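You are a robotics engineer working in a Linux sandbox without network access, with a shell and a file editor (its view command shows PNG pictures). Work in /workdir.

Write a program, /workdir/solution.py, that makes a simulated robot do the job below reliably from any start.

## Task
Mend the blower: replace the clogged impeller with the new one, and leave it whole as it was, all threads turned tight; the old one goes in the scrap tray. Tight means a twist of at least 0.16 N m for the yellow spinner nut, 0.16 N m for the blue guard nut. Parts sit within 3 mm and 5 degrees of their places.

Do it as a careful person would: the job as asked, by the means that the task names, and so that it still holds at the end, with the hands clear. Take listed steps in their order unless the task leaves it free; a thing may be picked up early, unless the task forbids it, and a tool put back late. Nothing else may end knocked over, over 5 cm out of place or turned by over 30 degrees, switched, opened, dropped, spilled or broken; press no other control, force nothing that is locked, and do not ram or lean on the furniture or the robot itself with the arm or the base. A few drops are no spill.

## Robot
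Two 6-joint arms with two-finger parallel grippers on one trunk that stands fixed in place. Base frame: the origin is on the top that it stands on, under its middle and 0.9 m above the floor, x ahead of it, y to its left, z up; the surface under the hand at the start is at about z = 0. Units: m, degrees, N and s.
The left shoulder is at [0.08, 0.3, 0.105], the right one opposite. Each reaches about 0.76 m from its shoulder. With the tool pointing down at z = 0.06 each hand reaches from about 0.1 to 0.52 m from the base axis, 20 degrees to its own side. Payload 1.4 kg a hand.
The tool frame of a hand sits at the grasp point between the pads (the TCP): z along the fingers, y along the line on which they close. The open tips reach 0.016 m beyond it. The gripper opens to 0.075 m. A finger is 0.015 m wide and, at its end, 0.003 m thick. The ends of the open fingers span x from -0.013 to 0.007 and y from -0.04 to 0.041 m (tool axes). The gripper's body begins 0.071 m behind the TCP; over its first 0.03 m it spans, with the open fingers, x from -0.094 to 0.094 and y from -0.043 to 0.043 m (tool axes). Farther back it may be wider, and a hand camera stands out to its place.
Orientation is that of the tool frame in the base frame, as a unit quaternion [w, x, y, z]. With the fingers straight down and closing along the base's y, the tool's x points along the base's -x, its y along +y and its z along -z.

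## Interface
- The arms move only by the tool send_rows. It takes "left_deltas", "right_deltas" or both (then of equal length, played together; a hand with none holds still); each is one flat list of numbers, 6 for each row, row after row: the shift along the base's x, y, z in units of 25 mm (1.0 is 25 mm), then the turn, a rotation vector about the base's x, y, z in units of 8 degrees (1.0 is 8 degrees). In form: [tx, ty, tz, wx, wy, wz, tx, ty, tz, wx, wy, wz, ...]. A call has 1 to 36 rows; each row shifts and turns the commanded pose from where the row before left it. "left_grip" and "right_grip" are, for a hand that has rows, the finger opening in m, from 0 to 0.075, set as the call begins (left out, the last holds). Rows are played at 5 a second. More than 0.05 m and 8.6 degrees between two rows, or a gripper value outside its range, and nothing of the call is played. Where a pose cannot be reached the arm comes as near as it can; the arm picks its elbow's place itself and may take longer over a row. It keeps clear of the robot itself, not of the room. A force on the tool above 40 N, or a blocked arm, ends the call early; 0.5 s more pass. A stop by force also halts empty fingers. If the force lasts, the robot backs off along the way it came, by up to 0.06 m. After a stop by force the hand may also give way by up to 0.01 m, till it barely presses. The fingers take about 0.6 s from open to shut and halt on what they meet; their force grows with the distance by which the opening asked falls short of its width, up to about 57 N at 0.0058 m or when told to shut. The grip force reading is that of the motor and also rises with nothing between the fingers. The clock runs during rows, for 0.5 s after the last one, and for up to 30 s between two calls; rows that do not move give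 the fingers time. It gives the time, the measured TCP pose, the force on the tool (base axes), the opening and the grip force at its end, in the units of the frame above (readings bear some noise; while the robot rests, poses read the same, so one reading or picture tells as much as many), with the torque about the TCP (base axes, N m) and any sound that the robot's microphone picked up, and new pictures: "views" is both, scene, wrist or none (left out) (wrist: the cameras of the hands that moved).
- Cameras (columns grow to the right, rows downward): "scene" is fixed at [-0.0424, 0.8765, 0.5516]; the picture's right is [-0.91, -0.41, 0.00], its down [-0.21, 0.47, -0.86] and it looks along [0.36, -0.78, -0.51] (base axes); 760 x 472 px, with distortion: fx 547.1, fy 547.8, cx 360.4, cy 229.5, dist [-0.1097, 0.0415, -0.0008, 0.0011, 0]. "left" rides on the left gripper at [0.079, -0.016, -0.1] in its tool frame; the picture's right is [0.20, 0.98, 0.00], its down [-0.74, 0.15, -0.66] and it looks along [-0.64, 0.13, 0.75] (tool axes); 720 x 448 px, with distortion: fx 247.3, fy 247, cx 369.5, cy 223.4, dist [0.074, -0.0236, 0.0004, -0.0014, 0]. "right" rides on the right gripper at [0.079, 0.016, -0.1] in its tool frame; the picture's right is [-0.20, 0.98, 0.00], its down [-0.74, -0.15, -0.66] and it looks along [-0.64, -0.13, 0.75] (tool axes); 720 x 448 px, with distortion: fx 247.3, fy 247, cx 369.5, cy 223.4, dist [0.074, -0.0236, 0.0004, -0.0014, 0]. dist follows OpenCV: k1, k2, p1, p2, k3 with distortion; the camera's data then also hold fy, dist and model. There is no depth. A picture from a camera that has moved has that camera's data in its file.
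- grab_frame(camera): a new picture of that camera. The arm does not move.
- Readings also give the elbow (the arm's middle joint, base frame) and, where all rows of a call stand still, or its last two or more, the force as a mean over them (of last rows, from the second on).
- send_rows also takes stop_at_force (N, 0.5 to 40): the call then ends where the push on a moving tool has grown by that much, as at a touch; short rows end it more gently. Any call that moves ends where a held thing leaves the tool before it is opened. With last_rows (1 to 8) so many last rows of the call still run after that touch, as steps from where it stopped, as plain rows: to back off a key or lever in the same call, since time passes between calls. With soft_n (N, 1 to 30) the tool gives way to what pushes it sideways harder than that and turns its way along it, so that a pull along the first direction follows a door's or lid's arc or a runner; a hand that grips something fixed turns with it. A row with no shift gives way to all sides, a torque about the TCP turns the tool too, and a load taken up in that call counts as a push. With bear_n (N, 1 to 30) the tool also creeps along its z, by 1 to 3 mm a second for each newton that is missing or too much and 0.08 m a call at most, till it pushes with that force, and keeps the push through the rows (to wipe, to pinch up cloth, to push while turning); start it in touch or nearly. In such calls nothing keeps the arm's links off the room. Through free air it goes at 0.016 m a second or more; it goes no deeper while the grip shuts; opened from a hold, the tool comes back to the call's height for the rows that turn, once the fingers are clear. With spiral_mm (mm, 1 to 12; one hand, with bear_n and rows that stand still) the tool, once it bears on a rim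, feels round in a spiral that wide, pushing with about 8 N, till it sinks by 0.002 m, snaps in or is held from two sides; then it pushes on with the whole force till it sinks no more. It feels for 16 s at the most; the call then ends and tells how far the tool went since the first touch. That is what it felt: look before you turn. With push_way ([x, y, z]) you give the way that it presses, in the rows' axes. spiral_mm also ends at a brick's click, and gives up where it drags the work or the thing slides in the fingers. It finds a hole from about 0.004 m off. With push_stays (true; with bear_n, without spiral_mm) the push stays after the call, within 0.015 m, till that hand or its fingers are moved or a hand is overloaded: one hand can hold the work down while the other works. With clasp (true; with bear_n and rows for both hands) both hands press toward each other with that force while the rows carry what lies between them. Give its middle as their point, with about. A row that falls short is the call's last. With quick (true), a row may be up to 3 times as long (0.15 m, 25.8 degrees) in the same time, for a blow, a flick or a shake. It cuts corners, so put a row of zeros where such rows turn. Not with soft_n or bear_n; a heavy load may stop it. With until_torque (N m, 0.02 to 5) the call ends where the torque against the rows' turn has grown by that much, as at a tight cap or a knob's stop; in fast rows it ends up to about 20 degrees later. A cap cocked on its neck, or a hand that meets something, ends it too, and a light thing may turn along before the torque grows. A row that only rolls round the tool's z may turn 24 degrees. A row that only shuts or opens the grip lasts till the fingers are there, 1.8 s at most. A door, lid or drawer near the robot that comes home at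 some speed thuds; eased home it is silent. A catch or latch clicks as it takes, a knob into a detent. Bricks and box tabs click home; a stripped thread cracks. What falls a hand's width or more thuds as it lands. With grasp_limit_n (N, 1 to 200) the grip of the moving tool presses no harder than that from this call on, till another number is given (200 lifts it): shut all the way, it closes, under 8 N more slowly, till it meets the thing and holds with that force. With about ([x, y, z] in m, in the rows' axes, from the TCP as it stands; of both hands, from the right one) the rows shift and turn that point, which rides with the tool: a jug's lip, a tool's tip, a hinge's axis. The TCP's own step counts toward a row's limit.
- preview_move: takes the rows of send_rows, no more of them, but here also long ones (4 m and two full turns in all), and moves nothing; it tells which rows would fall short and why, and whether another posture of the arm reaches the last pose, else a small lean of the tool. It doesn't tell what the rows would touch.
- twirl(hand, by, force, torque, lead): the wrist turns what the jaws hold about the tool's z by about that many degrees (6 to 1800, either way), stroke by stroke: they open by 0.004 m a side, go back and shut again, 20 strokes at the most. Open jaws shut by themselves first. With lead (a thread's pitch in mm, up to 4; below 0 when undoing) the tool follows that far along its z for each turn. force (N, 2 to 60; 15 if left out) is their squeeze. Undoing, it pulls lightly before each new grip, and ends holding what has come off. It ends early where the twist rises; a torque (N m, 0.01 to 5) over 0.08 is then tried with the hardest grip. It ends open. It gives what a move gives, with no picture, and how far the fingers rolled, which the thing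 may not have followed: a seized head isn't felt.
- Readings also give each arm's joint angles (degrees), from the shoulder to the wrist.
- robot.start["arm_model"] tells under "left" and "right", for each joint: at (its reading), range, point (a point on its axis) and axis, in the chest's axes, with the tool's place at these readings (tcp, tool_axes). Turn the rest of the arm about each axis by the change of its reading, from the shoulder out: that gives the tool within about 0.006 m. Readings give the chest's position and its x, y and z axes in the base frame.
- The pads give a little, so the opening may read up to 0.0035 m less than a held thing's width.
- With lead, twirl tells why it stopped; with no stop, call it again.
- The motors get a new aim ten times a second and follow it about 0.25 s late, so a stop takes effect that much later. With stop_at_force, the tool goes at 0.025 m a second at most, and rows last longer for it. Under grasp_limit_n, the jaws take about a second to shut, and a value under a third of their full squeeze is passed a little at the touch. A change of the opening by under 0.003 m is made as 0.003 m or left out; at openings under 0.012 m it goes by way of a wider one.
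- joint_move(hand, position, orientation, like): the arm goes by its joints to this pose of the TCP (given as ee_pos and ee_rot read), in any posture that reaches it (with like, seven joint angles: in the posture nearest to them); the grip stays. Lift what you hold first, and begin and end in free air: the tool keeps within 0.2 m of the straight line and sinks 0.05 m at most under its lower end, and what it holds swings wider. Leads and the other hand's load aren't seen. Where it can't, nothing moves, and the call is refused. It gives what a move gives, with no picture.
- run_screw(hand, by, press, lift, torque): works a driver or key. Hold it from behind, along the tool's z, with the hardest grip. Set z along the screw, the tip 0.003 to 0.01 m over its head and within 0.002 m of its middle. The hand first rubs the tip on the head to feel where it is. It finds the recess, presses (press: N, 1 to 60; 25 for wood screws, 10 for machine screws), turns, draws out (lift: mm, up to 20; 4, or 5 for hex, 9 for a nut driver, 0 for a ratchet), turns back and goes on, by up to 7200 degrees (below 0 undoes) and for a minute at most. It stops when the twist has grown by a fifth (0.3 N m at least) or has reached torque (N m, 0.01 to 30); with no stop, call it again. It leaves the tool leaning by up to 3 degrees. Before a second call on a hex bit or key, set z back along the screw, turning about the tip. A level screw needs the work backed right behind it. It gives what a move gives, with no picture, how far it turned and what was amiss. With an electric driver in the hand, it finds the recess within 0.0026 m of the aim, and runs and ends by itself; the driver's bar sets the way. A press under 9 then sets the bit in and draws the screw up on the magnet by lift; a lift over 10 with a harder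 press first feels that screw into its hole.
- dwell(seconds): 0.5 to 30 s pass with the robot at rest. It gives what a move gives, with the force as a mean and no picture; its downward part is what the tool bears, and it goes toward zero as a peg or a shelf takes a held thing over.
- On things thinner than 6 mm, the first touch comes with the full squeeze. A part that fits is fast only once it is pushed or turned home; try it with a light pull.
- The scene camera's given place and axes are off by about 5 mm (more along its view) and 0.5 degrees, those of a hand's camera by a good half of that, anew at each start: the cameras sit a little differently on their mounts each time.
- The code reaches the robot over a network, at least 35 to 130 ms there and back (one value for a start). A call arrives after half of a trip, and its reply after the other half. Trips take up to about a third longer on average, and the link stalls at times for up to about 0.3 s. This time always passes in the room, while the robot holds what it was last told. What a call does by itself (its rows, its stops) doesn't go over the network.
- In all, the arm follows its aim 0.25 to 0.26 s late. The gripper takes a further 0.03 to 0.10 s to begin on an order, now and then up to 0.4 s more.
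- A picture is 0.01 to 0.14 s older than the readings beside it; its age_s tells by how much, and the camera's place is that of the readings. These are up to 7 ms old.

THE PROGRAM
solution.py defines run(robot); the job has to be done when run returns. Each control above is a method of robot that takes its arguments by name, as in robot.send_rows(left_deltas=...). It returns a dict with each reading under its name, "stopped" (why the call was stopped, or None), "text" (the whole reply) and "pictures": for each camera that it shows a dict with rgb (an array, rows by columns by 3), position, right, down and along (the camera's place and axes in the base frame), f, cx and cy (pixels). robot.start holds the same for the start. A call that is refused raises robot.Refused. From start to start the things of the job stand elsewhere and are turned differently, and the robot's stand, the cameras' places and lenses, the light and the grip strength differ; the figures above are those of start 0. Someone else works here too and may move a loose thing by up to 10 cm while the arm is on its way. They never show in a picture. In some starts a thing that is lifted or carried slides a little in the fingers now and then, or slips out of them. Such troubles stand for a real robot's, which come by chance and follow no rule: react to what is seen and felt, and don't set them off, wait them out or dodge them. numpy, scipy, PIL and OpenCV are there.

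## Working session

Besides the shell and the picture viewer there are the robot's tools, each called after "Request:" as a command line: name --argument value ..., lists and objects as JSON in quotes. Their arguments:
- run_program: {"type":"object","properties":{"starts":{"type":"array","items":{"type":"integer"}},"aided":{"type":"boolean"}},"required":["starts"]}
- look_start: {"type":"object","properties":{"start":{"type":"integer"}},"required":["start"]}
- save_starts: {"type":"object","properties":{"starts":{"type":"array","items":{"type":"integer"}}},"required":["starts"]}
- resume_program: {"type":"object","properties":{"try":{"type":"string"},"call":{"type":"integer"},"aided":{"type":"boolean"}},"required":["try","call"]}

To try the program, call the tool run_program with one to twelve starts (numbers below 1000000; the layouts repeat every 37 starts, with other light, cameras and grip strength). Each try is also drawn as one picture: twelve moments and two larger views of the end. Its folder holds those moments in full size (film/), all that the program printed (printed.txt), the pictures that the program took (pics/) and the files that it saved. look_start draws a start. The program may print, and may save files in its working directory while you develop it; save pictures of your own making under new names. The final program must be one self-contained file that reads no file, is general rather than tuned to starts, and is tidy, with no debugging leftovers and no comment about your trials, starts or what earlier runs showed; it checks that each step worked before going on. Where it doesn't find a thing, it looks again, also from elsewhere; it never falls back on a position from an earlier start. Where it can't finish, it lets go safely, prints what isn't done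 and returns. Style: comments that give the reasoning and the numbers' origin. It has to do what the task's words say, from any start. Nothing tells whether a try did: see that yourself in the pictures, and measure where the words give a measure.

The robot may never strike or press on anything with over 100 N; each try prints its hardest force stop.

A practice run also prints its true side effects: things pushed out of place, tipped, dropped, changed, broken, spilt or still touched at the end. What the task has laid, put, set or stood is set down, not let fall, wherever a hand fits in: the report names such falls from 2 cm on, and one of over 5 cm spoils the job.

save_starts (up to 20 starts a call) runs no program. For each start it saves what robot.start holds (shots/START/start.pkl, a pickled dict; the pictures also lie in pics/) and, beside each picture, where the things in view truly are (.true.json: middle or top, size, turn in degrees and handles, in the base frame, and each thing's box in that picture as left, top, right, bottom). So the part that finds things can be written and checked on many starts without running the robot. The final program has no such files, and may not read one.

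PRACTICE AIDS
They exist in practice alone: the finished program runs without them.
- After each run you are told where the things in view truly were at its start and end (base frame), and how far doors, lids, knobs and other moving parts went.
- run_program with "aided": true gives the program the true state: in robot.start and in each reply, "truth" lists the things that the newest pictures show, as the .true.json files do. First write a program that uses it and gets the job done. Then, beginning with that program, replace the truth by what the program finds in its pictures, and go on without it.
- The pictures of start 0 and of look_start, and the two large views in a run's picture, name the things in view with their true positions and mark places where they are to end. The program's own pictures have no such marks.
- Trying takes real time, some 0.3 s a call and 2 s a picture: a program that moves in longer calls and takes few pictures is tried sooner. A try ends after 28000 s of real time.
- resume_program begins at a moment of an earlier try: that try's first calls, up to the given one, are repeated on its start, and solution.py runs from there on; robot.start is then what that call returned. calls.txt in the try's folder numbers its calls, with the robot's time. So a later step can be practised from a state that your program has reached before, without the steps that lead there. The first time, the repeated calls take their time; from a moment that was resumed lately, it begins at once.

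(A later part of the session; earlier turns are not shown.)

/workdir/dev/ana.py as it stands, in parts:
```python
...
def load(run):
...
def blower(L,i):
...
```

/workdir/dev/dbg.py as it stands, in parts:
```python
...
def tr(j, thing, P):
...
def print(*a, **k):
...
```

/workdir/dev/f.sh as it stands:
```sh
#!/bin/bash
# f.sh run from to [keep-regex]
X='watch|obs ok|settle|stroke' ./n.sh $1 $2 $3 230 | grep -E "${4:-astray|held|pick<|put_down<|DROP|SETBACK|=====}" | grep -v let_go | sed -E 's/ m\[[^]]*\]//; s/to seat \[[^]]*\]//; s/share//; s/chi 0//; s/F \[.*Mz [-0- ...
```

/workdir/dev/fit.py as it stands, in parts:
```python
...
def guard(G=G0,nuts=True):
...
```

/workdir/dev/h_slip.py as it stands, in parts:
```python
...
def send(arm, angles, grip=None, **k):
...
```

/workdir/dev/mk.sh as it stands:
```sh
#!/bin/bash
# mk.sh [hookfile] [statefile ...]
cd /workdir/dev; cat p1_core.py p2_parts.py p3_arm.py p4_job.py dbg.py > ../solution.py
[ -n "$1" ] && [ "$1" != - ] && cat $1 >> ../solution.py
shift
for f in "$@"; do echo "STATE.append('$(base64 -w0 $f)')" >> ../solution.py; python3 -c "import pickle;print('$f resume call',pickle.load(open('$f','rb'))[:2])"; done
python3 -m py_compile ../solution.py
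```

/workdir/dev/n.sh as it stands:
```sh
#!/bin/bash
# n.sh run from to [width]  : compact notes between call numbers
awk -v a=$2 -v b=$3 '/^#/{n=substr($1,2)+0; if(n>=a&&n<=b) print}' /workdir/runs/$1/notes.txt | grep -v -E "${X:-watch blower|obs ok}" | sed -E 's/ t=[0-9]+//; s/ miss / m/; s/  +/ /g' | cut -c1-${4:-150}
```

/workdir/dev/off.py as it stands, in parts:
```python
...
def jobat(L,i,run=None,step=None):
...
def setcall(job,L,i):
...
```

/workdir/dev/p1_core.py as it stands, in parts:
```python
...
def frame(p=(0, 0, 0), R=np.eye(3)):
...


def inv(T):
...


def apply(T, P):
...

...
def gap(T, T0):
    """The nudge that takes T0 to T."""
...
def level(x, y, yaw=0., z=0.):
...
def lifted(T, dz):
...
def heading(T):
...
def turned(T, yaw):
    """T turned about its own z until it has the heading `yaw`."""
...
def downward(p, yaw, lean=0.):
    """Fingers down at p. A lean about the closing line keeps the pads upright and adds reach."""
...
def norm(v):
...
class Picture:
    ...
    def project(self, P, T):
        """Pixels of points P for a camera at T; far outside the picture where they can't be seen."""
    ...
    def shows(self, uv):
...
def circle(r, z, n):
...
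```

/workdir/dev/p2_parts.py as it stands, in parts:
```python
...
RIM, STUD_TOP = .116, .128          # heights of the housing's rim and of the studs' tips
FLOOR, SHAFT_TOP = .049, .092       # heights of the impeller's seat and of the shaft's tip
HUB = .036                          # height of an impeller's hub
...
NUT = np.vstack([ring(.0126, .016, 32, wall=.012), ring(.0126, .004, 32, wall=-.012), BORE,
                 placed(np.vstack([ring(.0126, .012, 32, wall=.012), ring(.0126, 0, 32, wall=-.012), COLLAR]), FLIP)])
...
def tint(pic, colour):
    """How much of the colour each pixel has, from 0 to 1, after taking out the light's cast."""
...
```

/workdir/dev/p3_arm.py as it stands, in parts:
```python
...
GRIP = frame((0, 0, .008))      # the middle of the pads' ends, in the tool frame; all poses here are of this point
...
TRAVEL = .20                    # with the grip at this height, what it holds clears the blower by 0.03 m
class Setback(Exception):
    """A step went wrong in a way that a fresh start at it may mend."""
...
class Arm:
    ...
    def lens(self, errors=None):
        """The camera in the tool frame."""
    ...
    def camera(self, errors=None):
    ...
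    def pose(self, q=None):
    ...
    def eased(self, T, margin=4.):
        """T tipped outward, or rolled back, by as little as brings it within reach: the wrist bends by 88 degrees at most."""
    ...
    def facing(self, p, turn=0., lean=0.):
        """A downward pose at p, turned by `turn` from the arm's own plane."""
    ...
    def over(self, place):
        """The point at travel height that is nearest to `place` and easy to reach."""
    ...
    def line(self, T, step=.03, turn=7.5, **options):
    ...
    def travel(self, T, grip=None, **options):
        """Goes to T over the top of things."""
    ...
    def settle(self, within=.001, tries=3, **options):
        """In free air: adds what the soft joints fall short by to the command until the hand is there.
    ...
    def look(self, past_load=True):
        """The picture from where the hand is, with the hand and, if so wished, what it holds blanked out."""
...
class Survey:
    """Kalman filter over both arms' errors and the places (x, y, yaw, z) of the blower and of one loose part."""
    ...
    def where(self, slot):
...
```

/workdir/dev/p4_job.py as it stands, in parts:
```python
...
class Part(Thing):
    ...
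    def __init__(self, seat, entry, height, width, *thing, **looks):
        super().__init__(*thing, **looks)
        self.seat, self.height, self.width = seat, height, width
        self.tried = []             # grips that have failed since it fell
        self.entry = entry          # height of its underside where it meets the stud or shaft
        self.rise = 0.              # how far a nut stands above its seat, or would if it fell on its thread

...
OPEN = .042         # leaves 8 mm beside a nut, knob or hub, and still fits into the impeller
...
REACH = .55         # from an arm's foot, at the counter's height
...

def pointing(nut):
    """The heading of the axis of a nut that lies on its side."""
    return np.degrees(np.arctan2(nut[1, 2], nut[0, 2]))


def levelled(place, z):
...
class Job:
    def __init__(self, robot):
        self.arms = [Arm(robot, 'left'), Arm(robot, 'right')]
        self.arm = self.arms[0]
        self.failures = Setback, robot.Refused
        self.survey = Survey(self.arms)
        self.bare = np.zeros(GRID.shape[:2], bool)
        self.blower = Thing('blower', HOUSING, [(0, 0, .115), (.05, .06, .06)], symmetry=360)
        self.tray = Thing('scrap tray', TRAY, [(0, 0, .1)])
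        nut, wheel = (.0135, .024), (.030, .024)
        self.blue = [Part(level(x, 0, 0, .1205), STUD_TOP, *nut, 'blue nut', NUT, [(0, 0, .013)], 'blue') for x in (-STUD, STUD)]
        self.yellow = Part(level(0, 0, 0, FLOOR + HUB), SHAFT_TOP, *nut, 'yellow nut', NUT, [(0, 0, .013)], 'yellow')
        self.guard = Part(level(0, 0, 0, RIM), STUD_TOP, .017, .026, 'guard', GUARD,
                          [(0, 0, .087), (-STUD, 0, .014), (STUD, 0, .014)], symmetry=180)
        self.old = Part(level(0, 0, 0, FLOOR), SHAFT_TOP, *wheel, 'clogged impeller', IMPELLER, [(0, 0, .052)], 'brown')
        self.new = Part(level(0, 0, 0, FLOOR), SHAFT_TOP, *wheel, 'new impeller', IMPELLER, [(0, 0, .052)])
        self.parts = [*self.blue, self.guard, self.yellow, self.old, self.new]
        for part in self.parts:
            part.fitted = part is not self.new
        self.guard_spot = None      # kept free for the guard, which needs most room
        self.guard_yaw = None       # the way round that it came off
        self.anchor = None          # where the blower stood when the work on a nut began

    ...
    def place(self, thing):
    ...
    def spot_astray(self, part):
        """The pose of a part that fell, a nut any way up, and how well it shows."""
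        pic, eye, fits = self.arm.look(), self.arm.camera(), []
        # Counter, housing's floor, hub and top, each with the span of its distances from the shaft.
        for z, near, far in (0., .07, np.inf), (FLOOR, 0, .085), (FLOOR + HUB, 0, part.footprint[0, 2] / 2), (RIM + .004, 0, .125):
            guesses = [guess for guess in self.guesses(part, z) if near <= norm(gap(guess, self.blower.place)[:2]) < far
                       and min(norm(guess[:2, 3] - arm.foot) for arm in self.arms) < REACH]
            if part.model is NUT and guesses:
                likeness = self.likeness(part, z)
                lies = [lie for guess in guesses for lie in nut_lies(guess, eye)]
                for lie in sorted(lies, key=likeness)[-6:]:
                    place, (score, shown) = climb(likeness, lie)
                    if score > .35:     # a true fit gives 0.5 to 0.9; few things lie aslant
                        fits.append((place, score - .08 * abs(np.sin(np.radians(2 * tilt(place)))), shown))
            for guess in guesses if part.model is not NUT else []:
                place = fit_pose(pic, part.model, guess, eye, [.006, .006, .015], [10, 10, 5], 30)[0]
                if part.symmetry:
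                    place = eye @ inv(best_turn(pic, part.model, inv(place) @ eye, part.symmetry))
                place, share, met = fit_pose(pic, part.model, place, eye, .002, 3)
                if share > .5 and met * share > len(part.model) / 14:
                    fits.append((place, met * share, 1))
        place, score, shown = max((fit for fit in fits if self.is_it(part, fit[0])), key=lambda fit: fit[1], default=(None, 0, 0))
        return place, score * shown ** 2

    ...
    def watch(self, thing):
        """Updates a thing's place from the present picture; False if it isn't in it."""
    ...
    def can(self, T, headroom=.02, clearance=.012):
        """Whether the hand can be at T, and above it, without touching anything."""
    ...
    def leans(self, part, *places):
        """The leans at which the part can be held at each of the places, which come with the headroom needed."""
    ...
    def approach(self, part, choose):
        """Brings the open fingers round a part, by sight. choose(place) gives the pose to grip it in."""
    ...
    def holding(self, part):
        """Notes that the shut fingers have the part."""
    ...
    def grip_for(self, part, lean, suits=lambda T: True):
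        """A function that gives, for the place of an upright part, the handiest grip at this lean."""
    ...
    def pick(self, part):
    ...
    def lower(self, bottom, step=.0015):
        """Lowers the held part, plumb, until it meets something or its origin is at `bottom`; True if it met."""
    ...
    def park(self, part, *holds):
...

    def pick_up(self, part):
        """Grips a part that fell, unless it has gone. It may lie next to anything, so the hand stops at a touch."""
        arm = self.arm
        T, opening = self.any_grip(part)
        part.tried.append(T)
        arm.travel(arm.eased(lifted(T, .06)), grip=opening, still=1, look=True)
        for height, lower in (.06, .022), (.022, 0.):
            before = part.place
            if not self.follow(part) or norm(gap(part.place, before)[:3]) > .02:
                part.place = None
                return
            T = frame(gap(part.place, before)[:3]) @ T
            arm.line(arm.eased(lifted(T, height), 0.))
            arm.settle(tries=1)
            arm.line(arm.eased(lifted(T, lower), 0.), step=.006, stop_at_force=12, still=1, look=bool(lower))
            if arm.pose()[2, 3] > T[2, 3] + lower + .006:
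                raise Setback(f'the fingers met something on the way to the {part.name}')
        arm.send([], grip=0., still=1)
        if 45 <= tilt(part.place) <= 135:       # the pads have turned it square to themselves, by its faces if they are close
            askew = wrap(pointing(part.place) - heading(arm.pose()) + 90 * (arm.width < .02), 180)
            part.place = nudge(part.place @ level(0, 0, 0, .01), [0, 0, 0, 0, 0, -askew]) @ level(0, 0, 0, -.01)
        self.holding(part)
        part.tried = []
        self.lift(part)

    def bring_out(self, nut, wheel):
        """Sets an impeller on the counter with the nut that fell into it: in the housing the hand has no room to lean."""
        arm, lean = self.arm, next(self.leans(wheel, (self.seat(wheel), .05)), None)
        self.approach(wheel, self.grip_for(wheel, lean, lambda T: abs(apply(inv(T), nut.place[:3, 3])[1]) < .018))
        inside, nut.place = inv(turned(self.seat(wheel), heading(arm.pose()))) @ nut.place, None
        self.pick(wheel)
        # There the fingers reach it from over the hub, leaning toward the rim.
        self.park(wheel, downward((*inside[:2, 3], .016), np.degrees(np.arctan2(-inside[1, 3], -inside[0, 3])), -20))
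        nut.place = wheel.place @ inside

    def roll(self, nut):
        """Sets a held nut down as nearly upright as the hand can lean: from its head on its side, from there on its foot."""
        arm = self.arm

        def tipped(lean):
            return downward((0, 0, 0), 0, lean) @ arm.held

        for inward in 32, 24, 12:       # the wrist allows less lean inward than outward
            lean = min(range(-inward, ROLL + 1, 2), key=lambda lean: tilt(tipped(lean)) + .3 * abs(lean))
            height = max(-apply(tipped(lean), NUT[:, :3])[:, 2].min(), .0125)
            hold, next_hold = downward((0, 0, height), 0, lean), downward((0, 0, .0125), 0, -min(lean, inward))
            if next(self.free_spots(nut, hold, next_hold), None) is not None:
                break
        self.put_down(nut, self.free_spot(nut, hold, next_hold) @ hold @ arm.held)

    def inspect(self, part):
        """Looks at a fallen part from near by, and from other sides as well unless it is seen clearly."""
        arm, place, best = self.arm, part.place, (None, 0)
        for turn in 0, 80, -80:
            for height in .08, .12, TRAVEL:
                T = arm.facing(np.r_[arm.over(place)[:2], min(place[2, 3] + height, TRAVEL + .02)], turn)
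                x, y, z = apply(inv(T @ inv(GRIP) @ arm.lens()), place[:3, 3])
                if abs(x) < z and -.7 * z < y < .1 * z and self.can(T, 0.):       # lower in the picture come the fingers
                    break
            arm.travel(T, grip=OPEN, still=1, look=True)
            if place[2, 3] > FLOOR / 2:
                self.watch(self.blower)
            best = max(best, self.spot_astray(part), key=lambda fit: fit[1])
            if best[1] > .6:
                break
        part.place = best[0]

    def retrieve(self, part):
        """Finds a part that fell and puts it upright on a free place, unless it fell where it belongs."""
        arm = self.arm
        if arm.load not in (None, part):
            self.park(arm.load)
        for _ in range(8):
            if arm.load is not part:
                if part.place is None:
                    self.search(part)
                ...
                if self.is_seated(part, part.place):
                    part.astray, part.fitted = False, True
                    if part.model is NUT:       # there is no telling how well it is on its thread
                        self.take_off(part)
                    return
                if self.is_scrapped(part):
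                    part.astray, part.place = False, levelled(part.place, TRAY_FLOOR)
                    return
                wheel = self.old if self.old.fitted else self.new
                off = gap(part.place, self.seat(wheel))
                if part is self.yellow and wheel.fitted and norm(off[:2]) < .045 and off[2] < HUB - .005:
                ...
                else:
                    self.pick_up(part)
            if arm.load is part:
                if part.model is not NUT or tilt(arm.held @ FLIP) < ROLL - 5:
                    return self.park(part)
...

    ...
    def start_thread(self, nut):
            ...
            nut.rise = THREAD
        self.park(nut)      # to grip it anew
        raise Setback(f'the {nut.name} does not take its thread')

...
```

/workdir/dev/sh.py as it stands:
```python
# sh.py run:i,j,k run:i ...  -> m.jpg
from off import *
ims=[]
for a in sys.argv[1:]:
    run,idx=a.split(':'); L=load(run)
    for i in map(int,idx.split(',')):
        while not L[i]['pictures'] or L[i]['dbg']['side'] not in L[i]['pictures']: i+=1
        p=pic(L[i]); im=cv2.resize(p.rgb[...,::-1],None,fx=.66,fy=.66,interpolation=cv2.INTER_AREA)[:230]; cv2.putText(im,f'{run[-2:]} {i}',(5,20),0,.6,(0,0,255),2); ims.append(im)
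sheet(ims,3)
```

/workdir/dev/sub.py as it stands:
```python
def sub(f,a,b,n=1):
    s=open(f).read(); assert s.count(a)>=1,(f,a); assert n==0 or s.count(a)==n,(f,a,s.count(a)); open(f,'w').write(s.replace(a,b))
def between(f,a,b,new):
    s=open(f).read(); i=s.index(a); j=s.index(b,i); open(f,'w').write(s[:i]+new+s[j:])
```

```bash
cd /workdir/dev; cat off.py; sed -n 1,40p ana.py; W=130 ./f.sh 026_start24 150 230 'astray.*\[|SETBACK' | head -12; ./n.sh 026_start32 196 224 140 | grep -v lower
```

```text
# offline replay helpers: job state at a logged call
from ana import *
class R0: Refused=KeyError
def unpack(r):
    r=dict(r); r['pictures']={k:{**v,'rgb':cv2.imdecode(v['rgb'],1) if v['rgb'].ndim!=3 else v['rgb']} for k,v in r.get('pictures',{}).items()}; return r
def jobat(L,i,run=None,step=None):
    r=R0(); r.start=unpack(L[0])
    if step is None: job=Job(r)
    else:
        import zlib
        class U(pickle.Unpickler):
            def persistent_load(s,n): return globals()[n]
        job=U(io.BytesIO(zlib.decompress(pickle.load(open(f'/workdir/runs/{run}/state_{step:02d}.bin','rb'))[2]))).load()
    setcall(job,L,i); return job
def setcall(job,L,i):
    d=L[i]['dbg']; a=job.arm=job.arms[d['side']=='right']; a.errors=d['errors'].copy(); job.survey.x[job.survey.own[a.side]]=a.errors
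    a.mount=d['mount']; a.note(unpack(L[i]))
import sys,pickle,glob,numpy as np,cv2,importlib.util,io,os
np.set_printoptions(linewidth=200,suppress=True,precision=2)
src=''.join(open(f).read() for f in sorted(glob.glob('/workdir/dev/p[0-9]_*.py')))
exec(src,globals())
def load(run):
    L=pickle.load(open(glob.glob(f'/workdir/runs/{run}/log.pkl')[0],'rb'))
    return L
def pic(r,side=None):
    side=side or r['dbg']['side']; d=dict(r['pictures'][side])
    if d['rgb'].ndim!=3: d['rgb']=cv2.imdecode(d['rgb'],1)
    return Picture(d)
def cam(r):
    d=r['dbg']; return d['pose']@inv(GRIP)@nudge(d['mount'],d['errors'][9:])
def blower(L,i):
    for r in L[i::-1]:
        if 'fits' in r: return level(*r['fits'][-1][2][30:33])
def overlay(p,M,T,sc=2,im=None,col=(0,255,0),only=True):
    if im is None: im=cv2.resize(p.rgb[...,::-1],None,fx=sc,fy=sc,interpolation=cv2.INTER_CUBIC)
    if M.shape[1]>3: u,n,ok=outline(p,M,T)
    else: u=p.project(M,T); ok=np.ones(len(u),bool)
    for v,o in zip(u,ok):
        if np.abs(v).max()<3000 and (o or not only): cv2.circle(im,tuple(np.round(((v+0.5)*sc-0.5)*8).astype(int)),8,col if o else (0,0,255),-1,cv2.LINE_AA,3)
    return im
def top(p,T,z,half=.125,res=.0003,c=(0,0)):
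    a=np.arange(-half,half,res); X,Y=np.meshgrid(a+c[0],-a+c[1]); u=p.project(np.stack([X,Y,X*0+z],-1),T).astype(np.float32)
    return cv2.remap(p.rgb[...,::-1],u[...,0],u[...,1],cv2.INTER_CUBIC)
def gam(im,g=.55): return (255*(im/255.)**g).astype(np.uint8)
def sheet(ims,cols,name='m.jpg'):
    ims=list(ims)
    while len(ims)%cols: ims.append(ims[0]*0)
    cv2.imwrite('/workdir/dev/'+name,np.vstack([np.hstack(ims[i:i+cols]) for i in range(0,len(ims),cols)]),[1,92])
#165 astray blue nut [329.5 -159.0 0.0 0.0 0.0] 0.45 e [-10.5 58.0 0.0] yaw 4/162 tilt 0
#200 astray blue nut [328.1 -158.8 0.0 0.0 0.0] 0.45 e [-11.9 58.2 0.0] yaw -2/162 tilt 0
#196 travel<approach l [294.8 102.1 140.0] y-40 l20 m[-1.3 0.0 1.0 0.1 0.1 -0.4] F [0.8 -1.5 1.4] Mz -0.03 w41.6 P 
#196 watch clogged impeller True est-truth [4.0 -1.3 0.0] yaw -80/-80 tilt 0
#197 travel<approach l [294.2 101.7 102.2] y-40 l20 m[-2.4 -0.1 1.2 0.2 0.0 -0.2] F [0.2 -0.8 1.1] Mz -0.03 w41.6 P 
#197 watch clogged impeller True est-truth [3.5 -1.9 0.0] yaw -80/-80 tilt 0
#198 approach<bring_out l [294.0 101.7 79.5] y-40 l20 m[-2.2 0.4 0.5 0.2 0.1 -0.1] F [-2.3 1.5 -0.8] Mz 0.01 w41.6 
#199 settle<approach l [296.5 101.0 79.0] y-40 l20 m[0.3 -0.3 -0.0 -0.2 -0.3 0.0] F [-1.9 0.7 -0.9] Mz -0.02 w41.6 
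#200 pick<bring_out l [296.4 100.1 78.4] y-40 l20 m[0.3 -1.2 -0.6 -0.0 -0.2 0.0] F [-1.6 1.1 -0.2] Mz -0.01 w22.9 
#201 lift<pick l [296.7 100.8 88.0] y-40 l20 m[0.5 -0.5 -0.9 0.0 -0.1 -0.1] F [-0.1 -0.2 -1.3] Mz 0.02 w22.9 
#202 lift<pick l [296.7 100.8 97.5] y-40 l20 m[0.6 -0.5 -1.5 0.0 -0.1 -0.1] F [0.7 -1.0 -1.6] Mz 0.00 w22.9 
#203 lift<pick l [296.9 101.5 107.7] y-40 l20 m[0.7 0.2 -1.3 0.0 -0.1 0.0] F [0.8 0.7 -1.7] Mz 0.02 w22.9 
#204 lift<pick l [297.2 101.3 118.3] y-40 l20 m[1.0 -0.0 -0.7 0.0 -0.1 0.0] F [-2.0 0.7 -2.5] Mz -0.01 w22.9 
#205 lift<pick l [296.5 101.1 128.7] y-40 l20 m[0.3 -0.2 -0.3 0.0 -0.1 -0.1] F [-0.6 0.6 -2.6] Mz -0.02 w22.9 
#206 lift<pick l [296.6 101.7 165.5] y-40 l20 m[0.4 0.5 -0.5 0.0 -0.1 -0.1] F [-1.4 2.7 -3.6] Mz -0.01 w22.9 P 
#206 held share 0.71 n 49 chi 0 [-0.6 -0.6 0.7 -0.0 -0.1 0.0] to seat [-0.2 0.2 86.6 0.0 0.1 39.7] tilt 0.1 est-truth [3.0 -1.5 -0.4] yaw -4
#207 travel<free_spot l [296.1 102.9 198.1] y-40 l20 m[-0.5 1.2 -1.9 0.0 0.1 -0.0] F [-1.2 1.5 -3.1] Mz -0.02 w22.9 
#208 travel<free_spot l [258.4 287.6 199.6] y56 l26 m[-2.3 -0.9 -0.4 0.0 0.2 -0.4] F [1.1 -0.9 1.1] Mz 0.01 w22.8 P 
#209 travel<park l [258.6 289.5 70.4] y57 l20 m[-2.1 1.0 0.5 -0.2 0.1 0.0] F [-0.5 -0.7 -0.2] Mz 0.02 w22.8 P 
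#209 held share 0.64 n 44 chi 0 [0.4 0.3 -0.5 -0.1 0.1 0.0] to seat [-37.9 187.3 -8.1 0.2 0.3 136.4] tilt 0.3 est-truth [0.4 -0.3 -1.1] yaw 
#210 put_down<park l [259.4 289.8 39.7] y57 l20 m[-1.8 0.9 0.3 -0.0 0.3 0.1] F [-0.4 0.5 -0.6] Mz -0.02 w22.8 
#218 let_go<put_down l [260.7 288.9 29.2] y57 l21 m[-2.4 0.0 0.6 0.3 0.2 -0.3] F [1.8 0.2 1.2] Mz -0.04 w22.8 
#219 let_go<put_down l [261.1 289.1 29.1] y57 l20 m[-2.1 0.3 0.5 0.2 0.3 -0.3] F [-0.8 -0.4 -0.5] Mz 0.00 w41.8 
#220 let_go<put_down l [261.7 289.1 49.1] y57 l21 m[-1.5 0.2 0.5 0.3 0.2 -0.3] F [0.6 1.2 -1.1] Mz -0.04 w41.8 
#221 let_go<put_down l [261.7 289.1 88.4] y57 l21 m[-1.5 0.2 -0.1 0.2 0.2 -0.3] F [-0.5 -1.2 -1.3] Mz 0.00 w41.8 P 
#221 watch clogged impeller True est-truth [0.5 0.5 -0.9] yaw 57/17 tilt 0
#222 travel<inspect l [263.0 288.7 199.4] y56 l26 m[1.4 -0.4 -0.6 0.2 0.1 -0.3] F [-0.6 1.4 -1.3] Mz -0.04 w41.8 
#223 travel<inspect l [280.5 309.9 201.4] y3 l15 m[0.1 0.1 1.4 0.0 -0.0 0.1] F [1.2 0.0 1.4] Mz -0.01 w41.8 
#224 travel<inspect l [277.6 311.3 80.0] y3 l0 m[-2.8 1.5 0.9 0.1 -0.3 -0.1] F [0.1 -0.4 0.2] Mz -0.04 w41.8 P 
#224 astray yellow nut [281.9 315.0 4.6 38.0 -135.0] 0.32 est-truth [-1.6 2.5 -0.1] yaw -135/94 tilt 180
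```

```bash
cd /workdir/dev; cat > az.py <<'EOF'
from off import *
for run,frames in (('026_start22',[243,246,249]),('026_start32',[224,227,230])):
    L=load(run); job=jobat(L,frames[0],run,5); tot=0
    for i in frames:
        setcall(job,L,i); tr={t['name']:np.array(t['centre']) for t in L[i]['truth'] if 'centre' in t}
        w=tr['clogged impeller']; n=tr.get('yellow spinner nut',None)
        if n is not None: true=np.degrees(np.arctan2(*(n-w)[1::-1])); r=norm((n-w)[:2])
        job.old.fitted=False; job.old.place=level(*w[:2]); ok=job.watch(job.old); W=levelled(job.old.place,job.old.place[2,3]); W[:3,:3]=np.eye(3)
        p,eye=job.arm.look(),job.arm.camera()
        P=np.array([circle(rr,.014,72)[:72] for rr in (.02,.027,.034)])
        u=p.project(apply(W,P),eye); t=tint(p,'yellow'); ui=np.clip(u,0,[719,447]).astype(int)
        v=(t[ui[...,1],ui[...,0]]*p.shows(u)).mean(0); tot=tot+v
        def best(v):
            z=np.exp(1j*np.radians(np.arange(72)*5)); a=np.angle((v*z).sum())
            for _ in range(3): a=np.angle((v*z*(np.abs(np.angle(z/np.exp(1j*a)))<.8)).sum())
            return np.degrees(a)
        job.yellow.astray=True; job.yellow.fitted=False; job.yellow.place=None; job.blower.place=job.survey.where(Survey.BLOWER)
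        pl,s=job.spot_astray(job.yellow)
        g=None if pl is None else np.degrees(np.arctan2(*(apply(pl,(0,0,.01))-W[:3,3])[1::-1])).round()
        print(run,i,ok,(W[:3,3]-w+[0,0,.026])*1000,'true',round(true),round(r*1000),'ring',round(best(v)),round(v.sum(),1),'tot',round(best(tot)),'general',g,round(s,2))
EOF
python3 az.py
```

```text
026_start22 243 True [-5.18 -1.36  5.38] true -147 30 ring -145 9.1 tot -145 general -143.0 0.48
026_start22 246 True [-6.99 -1.4   4.05] true -147 30 ring -141 5.1 tot -144 general None 0
026_start22 249 True [-5.21 -1.18  5.78] true -147 30 ring -145 4.8 tot -144 general -152.0 0.38
026_start32 224 True [-0.2   0.14 -1.78] true 46 29 ring 53 14.1 tot 53 general 52.0 0.35
026_start32 227 True [-0.31  0.48 -2.23] true 46 29 ring 39 6.7 tot 48 general 44.0 0.32
026_start32 230 True [-0.12  0.43 -1.61] true 46 29 ring 47 12.7 tot 47 general 47.0 0.11
```

```bash
cd /workdir/dev; mkdir -p bak3; cp p?_*.py bak3/; cat > e.py <<'EOF'
from sub import *
f='p4_job.py'
sub(f, """        self.tried = []             # grips that have failed since it fell
""", """        self.tried = []             # grips that have failed since it fell
        self.phantoms = []          # places at which it seemed to lie, but did not on a closer look
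""")
sub(f, '''def pointing(nut):''', '''def groove_grip(way):
    """The grip, in an impeller's frame, on a nut that lies `way` from its axis between the hub and the blades."""
    return level(0, 0, np.degrees(np.arctan2(way[1], way[0]))) @ downward((.026, 0, .016), 180, -10)


def pointing(nut):''')
between(f, "        # Counter, housing's floor, hub and top, each", "            if part.model is NUT and guesses:", """        # Counter, top, housing's floor and hub, each with the span of its distances from the shaft.
        floors = [(0., .07, np.inf), (RIM + .004, 0, .125), (FLOOR, 0, .085), (FLOOR + HUB, 0, part.footprint[0, 2] / 2)]
        for z, near, far in floors[:2] if self.guard.fitted else floors:
            guesses = [guess for guess in self.guesses(part, z) if near <= norm(gap(guess, self.blower.place)[:2]) < far
                       and min(norm(guess[:2, 3] - arm.foot) for arm in self.arms) < REACH
                       and all(norm(gap(guess, phantom)[:3]) > .03 for phantom in part.phantoms)]
""")
between(f, "    def bring_out(self, nut, wheel):", "    def roll(self, nut):", '''    def holder(self, part):
        """The impeller into which a nut has fallen, if any."""
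        for wheel in (self.old, self.new) if part.model is NUT else ():
            if self.place(wheel) is not None:
                off = gap(part.place, self.place(wheel))
                if norm(off[:2]) < .045 and off[2] < HUB - .005:
                    return wheel
        return None

    def bring_out(self, nut, wheel):
        """Sets an impeller on the counter, turned so that the hand can get at the nut that fell into it."""
        arm, lean = self.arm, next(self.leans(wheel, (self.place(wheel), .05)), None)
        self.approach(wheel, self.grip_for(wheel, lean, lambda T: abs(apply(inv(T), nut.place[:3, 3])[1]) < .018))
        inside, nut.place = inv(turned(self.place(wheel), heading(arm.pose()))) @ nut.place, None
        self.pick(wheel)
        self.park(wheel, groove_grip(inside[:2, 3]))

    def way_to(self, nut, wheel):
        """Which way from an impeller's axis a nut lies in it. Hub and rim hide much, so three views are summed up."""
        arm, ring, votes = self.arm, circle(.027, .014, 72)[1:], np.zeros(72)
        for T in self.close_views(wheel.place):
            arm.travel(T, grip=OPEN, still=1, look=True)
            if self.watch(wheel):
                pic = arm.look()
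                u = pic.project(ring + wheel.place[:3, 3], arm.camera())
                x, y = u[pic.shows(u)].astype(int).T
                votes[pic.shows(u)] += tint(pic, nut.colour)[y, x]
        if votes.sum() < 3:         # one clear view gives about 10
            raise Setback(f'the {nut.name} is not seen in the {wheel.name}')
        near = cdist(ring, ring) < .018
        return (votes * near[(near @ votes).argmax()]) @ ring

    def fish_out(self, nut, wheel):
        """Moves a nut from inside an impeller to the open counter, where it can be seen how it lies."""
        arm, hold = self.arm, groove_grip(gap(nut.place, self.place(wheel)))

        def grip(back=0.):      # along the leaning fingers the tips enter well clear of the rim
            return frame(wheel.place[:3, 3]) @ hold @ frame((0, 0, -back))

        if wheel.fitted or not self.can(grip(), .02, .005):
            self.bring_out(nut, wheel)
        nut.place = None
        hold = groove_grip(self.way_to(nut, wheel))
        for back in .08, .055, .055:
            arm.travel(arm.eased(grip(back), 0.), grip=.034)
            arm.settle(tries=2)
            self.watch(wheel)
        arm.line(grip(), step=.006, stop_at_force=12, still=1)
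        if arm.pose()[2, 3] > grip()[2, 3] + .006:
            raise Setback(f'the fingers met something on the way to the {nut.name}')
        # The pads flank the hub too, which is 2 mm narrower than the nut: shut fully only above it.
        arm.send([], grip=.0245, still=2)
        arm.line(grip(.015), step=.006)
        arm.line(arm.eased(lifted(grip(.015), .04), 0.), step=.01)
        arm.send([], grip=0., still=1)
        nut.place = arm.pose() @ inv(hold) @ level(*1.1 * hold[:2, 3], 0, .003)
        self.holding(nut)
        self.park(nut)
        nut.astray = True

''')
between(f, "    def inspect(self, part):", "    def retrieve(self, part):", '''    def close_views(self, place):
        """Poses that show a place from near by and from three sides."""
        arm = self.arm
        for turn in 0, 80, -80:
            for height in .08, .12, TRAVEL:
                T = arm.facing(np.r_[arm.over(place)[:2], min(place[2, 3] + height, TRAVEL + .02)], turn)
                x, y, z = apply(inv(T @ inv(GRIP) @ arm.lens()), place[:3, 3])
                if abs(x) < z and -.7 * z < y < .1 * z and self.can(T, 0.):       # lower in the picture come the fingers
                    break
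            yield T

    def inspect(self, part):
        """Takes a close look at a fallen part, and more from other sides unless it is seen clearly."""
        place, best = part.place, (None, 0)
        for T in self.close_views(place):
            self.arm.travel(T, grip=OPEN, still=1, look=True)
            if place[2, 3] > FLOOR / 2:
                self.watch(self.blower)
            best = max(best, self.spot_astray(part), key=lambda fit: fit[1])
            if best[1] > .6:
                break
        part.place = best[0]
        if part.place is None:
            part.phantoms.append(place)

''')
sub(f, """        arm = self.arm
        if arm.load not in (None, part):
            self.park(arm.load)
        for _ in range(8):
""", """        arm, part.phantoms = self.arm, []
        if arm.load not in (None, part):
            self.park(arm.load)
        for _ in range(8):
""")
between(f, "                wheel = self.old if self.old.fitted else self.new\n", "            if arm.load is part:\n                if part.model is not NUT or", """                if self.holder(part):
                    self.fish_out(part, self.holder(part))
                else:
                    self.pick_up(part)
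""")
sub(f, """        self.park(nut)      # to grip it anew
""", """        self.park(nut)      # to see how it lies and grip it anew
        nut.astray = True
""")
EOF
python3 e.py; ./mk.sh - && timeout 500 python3 fake.py 0 2>&1 | tail -3; ls ../runs/026_start32/state_c* ../runs/026_start22/state_c*; cat h_one.py
```

```text
0 ended at step 12 836.1999999999985
   cpu 10 sim 836 calls 440 pics 160 spots []
../runs/026_start22/state_c097.bin
../runs/026_start22/state_c138.bin
../runs/026_start22/state_c205.bin
../runs/026_start22/state_c249.bin
../runs/026_start22/state_c259.bin
../runs/026_start22/state_c269.bin
../runs/026_start22/state_c279.bin
../runs/026_start22/state_c289.bin
../runs/026_start22/state_c299.bin
../runs/026_start32/state_c182.bin
../runs/026_start32/state_c230.bin
../runs/026_start32/state_c240.bin
../runs/026_start32/state_c250.bin
../runs/026_start32/state_c260.bin
../runs/026_start32/state_c270.bin
../runs/026_start32/state_c280.bin

FIRST = []
def hook(job, i):
    FIRST.append(i)
    if len(FIRST) == 1:
        for p in job.parts: p.tried = []
        job.blower.model, job.blower.footprint = HOUSING, job.blower.footprint[:2]
    return len(FIRST) > 1
```

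```bash
cd /workdir/dev; cat > h_one.py <<'EOF'

FIRST = []
def hook(job, i):
    FIRST.append(i)
    if len(FIRST) == 1:
        for p in job.parts: p.tried = []; p.phantoms = []
        SETBACKS[0] = 0
    return len(FIRST) > 1
SETBACKS = [0]
_back = Job.back_off
def back_off(j):
    SETBACKS[0] += 1
    if SETBACKS[0] > 2: raise SystemError('enough')
    _back(j)
Job.back_off = back_off
EOF
./mk.sh h_one.py ../runs/026_start32/state_c182.bin
```

```text
../runs/026_start32/state_c182.bin resume call (5, 182)
```

Request:
resume_program --try "026_start32" --call 182 --aided true

```text
start 32: the program ran to its end; ended at 709 s after 170 calls; force stops 0; side effects: blower clogged is still touched; picture: runs/027_start32/film.png
truly, at the start (base frame, m): spare hood blower middle [0.303, 0.103, 0.064], turned -80.0 degrees; new impeller middle [0.209, 0.397, 0.026], turned 155.0 degrees; grey inlet guard middle [0.293, 0.101, 0.128], turned -80.0 degrees; yellow spinner nut middle [0.293, 0.101, 0.093], turned -80.0 degrees; blue guard nut middle [0.276, 0.198, 0.129], turned -80.0 degrees; blue guard nut middle [0.311, 0.005, 0.129], turned -80.0 degrees; clogged impeller middle [0.293, 0.101, 0.075], turned -80.0 degrees; scrap tray top [0.41, 0.467, 0.004], turned -99.0 degrees; new grease filter middle [0.39, -0.293, 0.004], its own corners [[0.212, -0.033, 0.005], [0.212, -0.555, 0.005], [0.569, -0.555, 0.005], [0.569, -0.032, 0.005]], 100% lying open; new carbon filter middle [0.378, -0.305, 0.002], its own corners [[0.199, -0.045, 0.002], [0.2, -0.567, 0.002], [0.557, -0.567, 0.002], [0.558, -0.044, 0.002]], 100% lying open; scrap tray middle [0.41, 0.467, 0.015], turned -99.0 degrees; saucepan middle [0.635, 0.28, 0.067], turned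 -90.0 degrees; scrubbing brush middle [0.665, -0.26, 0.042], turned -95.0 degrees; sponge middle [0.655, -0.393, 0.016]; washing-up liquid middle [0.68, -0.14, 0.113], turned -80.0 degrees; measuring jug middle [0.65, 0.56, 0.073], turned 110.0 degrees
truly, at the end (base frame, m): spare hood blower middle [0.303, 0.105, 0.064], turned -80.0 degrees; new impeller middle [0.209, 0.397, 0.026], turned 155.0 degrees; grey inlet guard middle [0.219, 0.557, 0.012], turned 19.0 degrees; yellow spinner nut middle [0.25, 0.287, 0.011], turned -106.0 degrees; blue guard nut middle [0.358, 0.28, 0.008], turned -81.0 degrees; blue guard nut middle [0.409, 0.236, 0.008], turned -40.0 degrees; clogged impeller middle [0.279, 0.298, 0.026], turned 179.0 degrees; scrap tray top [0.41, 0.467, 0.004], turned -99.0 degrees; scrap tray middle [0.41, 0.467, 0.015], turned -99.0 degrees; saucepan middle [0.635, 0.28, 0.067], turned -90.0 degrees; new carbon filter middle [0.378, -0.305, 0.002], its own corners [[0.199, -0.045, 0.002], [0.2, -0.567, 0.002], [0.557, -0.567, 0.002], [0.558, -0.044, 0.002]], 100% lying open; new grease filter middle [0.39, -0.293, 0.004], its own corners [[0.212, -0.033, 0.005], [0.212, -0.555, 0.005], [0.569, -0.555, 0.005], [0.569, -0.032, 0.005]], 100% lying open
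truly, parts that move: dial turns from 0 (shut) to 355 (open) degrees: 0 at the start, 0 to 0 on the way, 0 at the end
Setback: the fingers met something on the way to the yellow nut #240
Setback: the fingers met something on the way to the yellow nut #295
Setback: the fingers met something on the way to the yellow nut #352
step 5 ", line 2007, in back_off
    if SETBACKS[0] > 2: raise SystemError('enough')
                        ^^^^^^^^^^^^^^^^^^^^^^^^^^^
SystemError: enough
```

```bash
cd /workdir/dev; ./n.sh 027_start32 222 295 175 | grep -E "fish|way_to|SETB|astray|watch" | sed -E 's/Mz [-0-9.]*//' | head -48; cat > tt.py <<'EOF'
from off import *
L=load(sys.argv[1])
for i in map(int,sys.argv[2].split(',')):
    print(i,[(t['name'][:7],t['centre'],t.get('tilt')) for t in L[i].get('truth',[]) if 'centre' in t and ('yellow' in t['name'] or 'clog' in t['name'])])
EOF
python3 tt.py 027_start32 50,52,54,56,57,58,59,60,61,62
```

```text
#222 travel<way_to l [303.9 334.3 200.2] y7 l15 m[-2.0 0.8 0.2 -0.1 -0.1 -0.4] F [-2.0 -0.8 -1.4]  w41.9 
#223 travel<way_to l [303.9 334.9 79.4] y8 l0 m[-2.0 1.3 1.3 0.1 -0.3 0.0] F [-0.1 -0.3 0.5]  w41.9 P 
#223 watch clogged impeller True est-truth [0.4 -0.2 -2.3] yaw -52/-92 tilt 0
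#224 travel<way_to l [301.3 336.4 200.3] y8 l16 m[-2.7 1.6 0.3 -0.0 -0.2 -0.1] F [-0.8 -1.5 -1.8]  w41.9 
#225 travel<way_to l [305.4 333.8 200.4] y87 l15 m[-0.6 0.2 0.4 0.3 0.3 -0.2] F [-1.7 0.0 -2.6]  w41.9 
#226 travel<way_to l [305.1 334.1 78.6] y88 l0 m[-0.8 0.5 0.4 0.1 -0.1 -0.2] F [-0.7 0.1 0.3]  w41.9 P 
#226 watch clogged impeller True est-truth [0.5 -0.8 -3.0] yaw -52/-92 tilt 0
#227 travel<way_to l [303.9 334.6 200.7] y87 l15 m[-1.2 0.4 0.7 -0.0 0.4 -0.1] F [-2.4 -0.5 -2.9]  w41.9 
#228 travel<way_to l [304.8 333.9 200.5] y-71 l15 m[-1.1 0.4 0.5 -0.1 -0.1 0.1] F [-2.1 0.3 -1.8]  w41.9 
#229 travel<way_to l [304.0 333.7 79.3] y-72 l0 m[-1.9 0.2 1.1 0.0 -0.2 -0.0] F [-1.5 0.1 -0.4]  w41.9 P 
#229 watch clogged impeller True est-truth [0.8 -0.3 -1.8] yaw -52/-92 tilt 0
#230 travel<fish_out l [302.6 334.0 200.7] y-72 l15 m[-1.4 0.4 0.8 -0.2 -0.2 -0.1] F [-0.3 -0.1 -1.6]  w41.9 
#231 travel<fish_out l [309.8 323.3 200.7] y113 l16 m[-0.8 0.8 0.7 0.5 0.1 -0.1] F [-0.3 -0.7 0.0]  w41.9 
#232 travel<fish_out l [309.2 323.6 93.9] y113 l10 m[-1.4 1.1 0.9 0.5 -0.1 0.0] F [0.4 0.0 1.5]  w33.9 
#233 settle<fish_out l [309.4 323.2 92.8] y113 l10 m[-1.2 0.7 -0.2 -0.0 0.1 0.0] F [-1.5 0.1 -0.9]  w33.9 
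#234 settle<fish_out l [309.8 323.0 92.6] y113 l10 m[-0.8 0.5 -0.4 -0.0 0.1 0.0] F [-1.7 -0.3 -0.8]  w33.9 
#235 observe<watch l [309.5 322.4 92.5] y113 l10 m[-1.0 -0.1 -0.4 0.0 0.1 -0.0] F [-0.8 -0.3 0.3]  w33.9 P 
#235 watch clogged impeller True est-truth [0.6 -1.1 -2.8] yaw -52/-92 tilt 0
#236 travel<fish_out l [312.1 318.3 67.6] y113 l10 m[0.1 0.5 0.2 -0.1 0.1 -0.2] F [0.4 1.0 1.0]  w33.9 
#237 observe<watch l [311.5 317.1 66.8] y113 l10 m[-0.5 -0.7 -0.6 -0.2 0.1 -0.2] F [0.8 0.7 0.4]  w33.9 P 
#237 watch clogged impeller True est-truth [0.8 -1.4 -2.9] yaw -52/-92 tilt 0
#238 travel<fish_out l [311.9 317.6 67.1] y113 l10 m[-0.3 0.1 -0.2 -0.2 0.1 -0.2] F [-0.2 -0.6 0.2]  w33.9 
#239 observe<watch l [311.4 317.1 66.8] y113 l10 m[-0.8 -0.4 -0.5 -0.2 0.1 -0.2] F [-0.1 0.6 0.3]  w33.9 P 
#239 watch clogged impeller True est-truth [0.8 -1.4 -2.8] yaw -52/-92 tilt 0
#240 fish_out<retrieve l [316.8 308.4 20.1] y113 l10 m[0.9 -0.3 6.9 -0.3 -0.1 -0.0] F [0.3 0.6 0.9]  w33.8 stopped in row 14 (left hand): the force on the tool changed
#240 !!!!! SETBACK the fingers met something on the way to the yellow nut | fish_out<retrieve<attempt
#243 astray yellow nut [318.3 307.1 0.0 0.0 0.0] 0.45 est-truth [-0.7 0.1 -3.0] yaw 6/-15 tilt 180
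#243 watch yellow nut True est-truth [-0.7 0.1 -3.0] yaw 6/-15 tilt 180
#244 astray yellow nut [318.0 306.1 0.0 0.0 0.0] 0.50 est-truth [-1.0 -0.9 -3.0] yaw 8/-15 tilt 180
#247 astray yellow nut None 0.00 
#250 astray yellow nut [321.5 300.7 13.0 90.0 108.0] 0.24 est-truth [0.0 1.3 2.0] yaw 108/-15 tilt 180
#253 watch clogged impeller True est-truth [0.3 -0.2 -1.7] yaw -52/-92 tilt 0
#254 watch clogged impeller True est-truth [0.5 -0.3 -1.9] yaw -53/-92 tilt 0
#274 watch clogged impeller True est-truth [-1.0 -1.0 -2.0] yaw -101/-161 tilt 0
#275 travel<way_to l [277.5 298.7 198.1] y-102 l27 m[-2.4 -0.0 -1.9 -0.1 -0.1 -0.2] F [-0.3 1.0 -0.8]  w42.2 
#276 travel<way_to l [278.2 298.0 199.9] y-1 l15 m[-0.8 -0.0 -0.1 0.1 -0.3 -0.2] F [-1.3 1.0 -0.9]  w42.2 
#277 travel<way_to l [278.3 297.7 78.0] y-1 l0 m[-0.8 -0.4 0.0 0.1 -0.1 -0.2] F [0.7 -0.1 0.7]  w42.2 P 
#277 watch clogged impeller True est-truth [0.1 -0.5 -2.1] yaw -101/-161 tilt 0
#278 travel<way_to l [277.8 297.8 199.1] y-1 l15 m[-0.3 0.2 -0.9 0.0 -0.1 -0.2] F [-0.5 0.5 -1.5]  w42.2 
#279 travel<way_to l [277.7 298.0 199.8] y78 l17 m[-1.4 -0.0 -0.2 0.2 0.3 -0.2] F [-1.2 0.9 -2.4]  w42.2 
#280 travel<way_to l [277.8 298.6 77.8] y80 l0 m[-1.2 0.6 -0.2 0.1 0.1 0.1] F [0.1 0.2 -1.3]  w42.2 P 
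#280 watch clogged impeller True est-truth [-0.0 -0.6 -1.9] yaw -101/-161 tilt 0
#281 travel<way_to l [278.2 298.7 198.8] y78 l17 m[0.4 0.1 -1.2 0.2 0.3 -0.3] F [-2.0 0.8 -2.6]  w42.2 
#282 travel<way_to l [278.0 298.9 199.9] y-80 l18 m[-1.1 0.9 -0.1 -0.1 -0.2 -0.0] F [1.4 0.4 1.9]  w42.2 
#283 travel<way_to l [277.6 298.6 78.7] y-80 l0 m[-1.4 0.5 0.7 -0.2 -0.3 0.2] F [-1.1 0.3 0.6]  w42.2 P 
#283 watch clogged impeller True est-truth [0.6 -0.6 -1.5] yaw -101/-161 tilt 0
#284 travel<fish_out l [277.1 298.4 200.3] y-80 l18 m[-0.5 -0.2 0.3 -0.0 -0.4 -0.2] F [-0.9 1.4 -2.2]  w42.2 
#285 travel<fish_out l [271.2 290.7 199.2] y43 l18 m[-1.0 1.0 -0.8 0.3 0.1 -0.3] F [-0.9 -1.3 -2.1]  w42.2 
50 [('yellow ', [0.319, 0.307, 0.011], 180), ('clogged', [0.305, 0.334, 0.026], 0)]
52 [('yellow ', [0.319, 0.307, 0.011], 180), ('clogged', [0.305, 0.334, 0.026], 0)]
54 [('yellow ', [0.319, 0.307, 0.011], 180), ('clogged', [0.305, 0.334, 0.026], 0)]
56 [('yellow ', [0.319, 0.307, 0.011], 180), ('clogged', [0.305, 0.334, 0.026], 0)]
57 [('yellow ', [0.319, 0.307, 0.011], 180), ('clogged', [0.305, 0.334, 0.026], 0)]
58 [('yellow ', [0.319, 0.307, 0.011], 180), ('clogged', [0.305, 0.334, 0.026], 0)]
59 [('yellow ', [0.319, 0.307, 0.011], 180), ('clogged', [0.306, 0.334, 0.026], 0)]
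60 [('yellow ', [0.319, 0.307, 0.011], 180), ('clogged', [0.306, 0.334, 0.026], 0)]
61 [('yellow ', [0.319, 0.307, 0.011], 180), ('clogged', [0.306, 0.334, 0.026], 0)]
62 [('yellow ', [0.319, 0.307, 0.011], 180), ('clogged', [0.306, 0.334, 0.026], 0)]
```

```bash
cd /workdir/dev; ./n.sh 027_start32 240 352 260 | grep -E "fish_out<retr" | sed -E 's/Mz [-0-9.]*//'; python3 - <<'EOF'
from off import *
L=load('027_start32')
for i in (58,113,170): print(L[i]['text'][-700:].split('truth')[0][:10], [l for l in L[i]['text'].split('\n') if 'stop' in l.lower()][:2])
EOF
python3 sh.py 027_start32:41,44,47,53,57,112
```

```text
#240 fish_out<retrieve l [316.8 308.4 20.1] y113 l10 m[0.9 -0.3 6.9 -0.3 -0.1 -0.0] F [0.3 0.6 0.9]  w33.8 stopped in row 14 (left hand): the force on the tool changed by as much as was asked; the commanded pose now lies on the row's line, as far along
#240 !!!!! SETBACK the fingers met something on the way to the yellow nut | fish_out<retrieve<attempt
#295 fish_out<retrieve l [261.1 279.3 21.2] y46 l10 m[0.3 0.6 7.0 -0.2 0.1 0.4] F [-0.4 -0.6 2.0]  w34.2 stopped in row 14 (left hand): the force on the tool changed by as much as was asked; the commanded pose now lies on the row's line, as far along a
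#295 !!!!! SETBACK the fingers met something on the way to the yellow nut | fish_out<retrieve<attempt
#352 fish_out<retrieve l [254.9 286.7 20.5] y26 l10 m[0.8 1.3 6.5 0.1 -0.2 0.0] F [-1.1 -0.7 0.5]  w34.0 stopped in row 14 (left hand): the force on the tool changed by as much as was asked; the commanded pose now lies on the row's line, as far along a
#352 !!!!! SETBACK the fingers met something on the way to the yellow nut | fish_out<retrieve<attempt
3.5, 47.2, ["stopped in row 14 (left hand): the force on the tool changed by as much as was asked; the commanded pose now lies on the row's line, as far along as the tool got"]
128.3, 55. ["stopped in row 14 (left hand): the force on the tool changed by as much as was asked; the commanded pose now lies on the row's line, as far along as the tool got"]
26.6, 56.9 ["stopped in row 14 (left hand): the force on the tool changed by as much as was asked; the commanded pose now lies on the row's line, as far along as the tool got"]
```

View /workdir/dev/m.jpg

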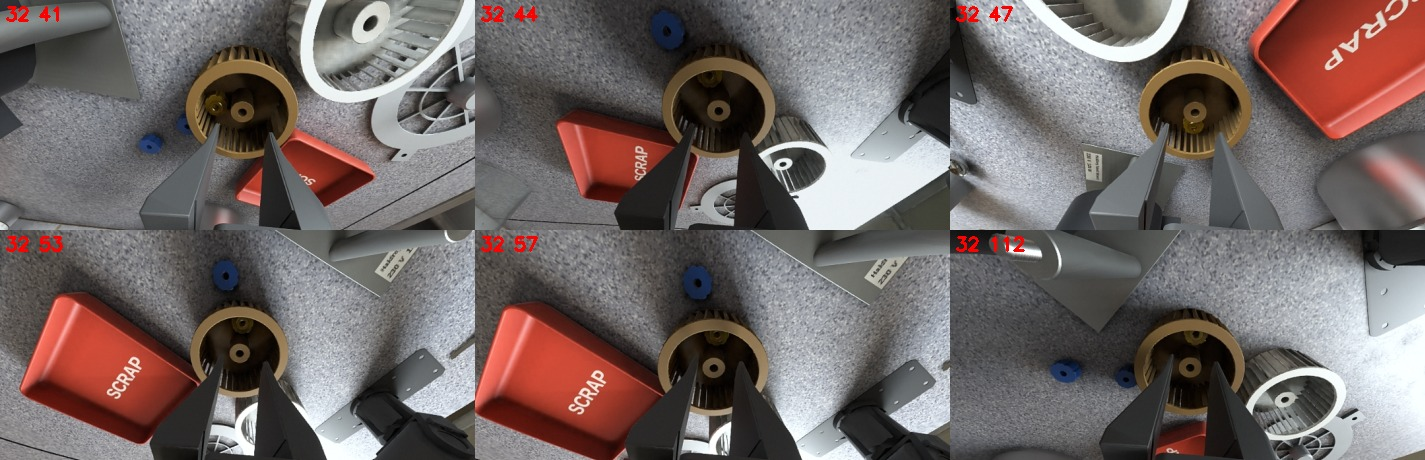

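```bash
cd /workdir/dev; cat > e.py <<'EOF'
from sub import *
f='p4_job.py'
sub(f, "downward((.026, 0, .016), 180, -10)", "downward((.026, 0, .017), 180, -10)")
sub(f, '''    def pick_up(self, part):
        """Grips a part that fell, unless it has gone. It may lie next to anything, so the hand stops at a touch."""
''', '''    def creep(self, T, part):
        """Lowers the open fingers toward a part that may lie next to anything, stopping at a touch.

        A stop makes the hand give way, so this is not for the last 6 mm, where the tips may well meet the floor.
        """
        self.arm.line(self.arm.eased(T, 0.), step=.006, stop_at_force=12, still=1)
        if self.arm.pose()[2, 3] > T[2, 3] + .006:
            raise Setback(f'the fingers met something on the way to the {part.name}')

    def pick_up(self, part):
        """Grips a part that fell, unless it has gone."""
''')
sub(f, "for height, lower in (.06, .022), (.022, 0.):", "for height, lower in (.06, .022), (.022, .006):")
sub(f, """            arm.line(arm.eased(lifted(T, lower), 0.), step=.006, stop_at_force=12, still=1, look=bool(lower))
            if arm.pose()[2, 3] > T[2, 3] + lower + .006:
                raise Setback(f'the fingers met something on the way to the {part.name}')
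        arm.send([], grip=0., still=1)
""", """            self.creep(lifted(T, lower), part)
        arm.line(arm.eased(T, 0.), step=.004)
        arm.send([], grip=0., still=1)
""")
sub(f, """        arm.line(grip(), step=.006, stop_at_force=12, still=1)
        if arm.pose()[2, 3] > grip()[2, 3] + .006:
            raise Setback(f'the fingers met something on the way to the {nut.name}')
""", """        self.creep(grip(.006), nut)
        arm.line(grip(), step=.004)
""")
EOF
python3 e.py; ./mk.sh h_one.py ../runs/026_start32/state_c182.bin
```

```text
../runs/026_start32/state_c182.bin resume call (5, 182)
```

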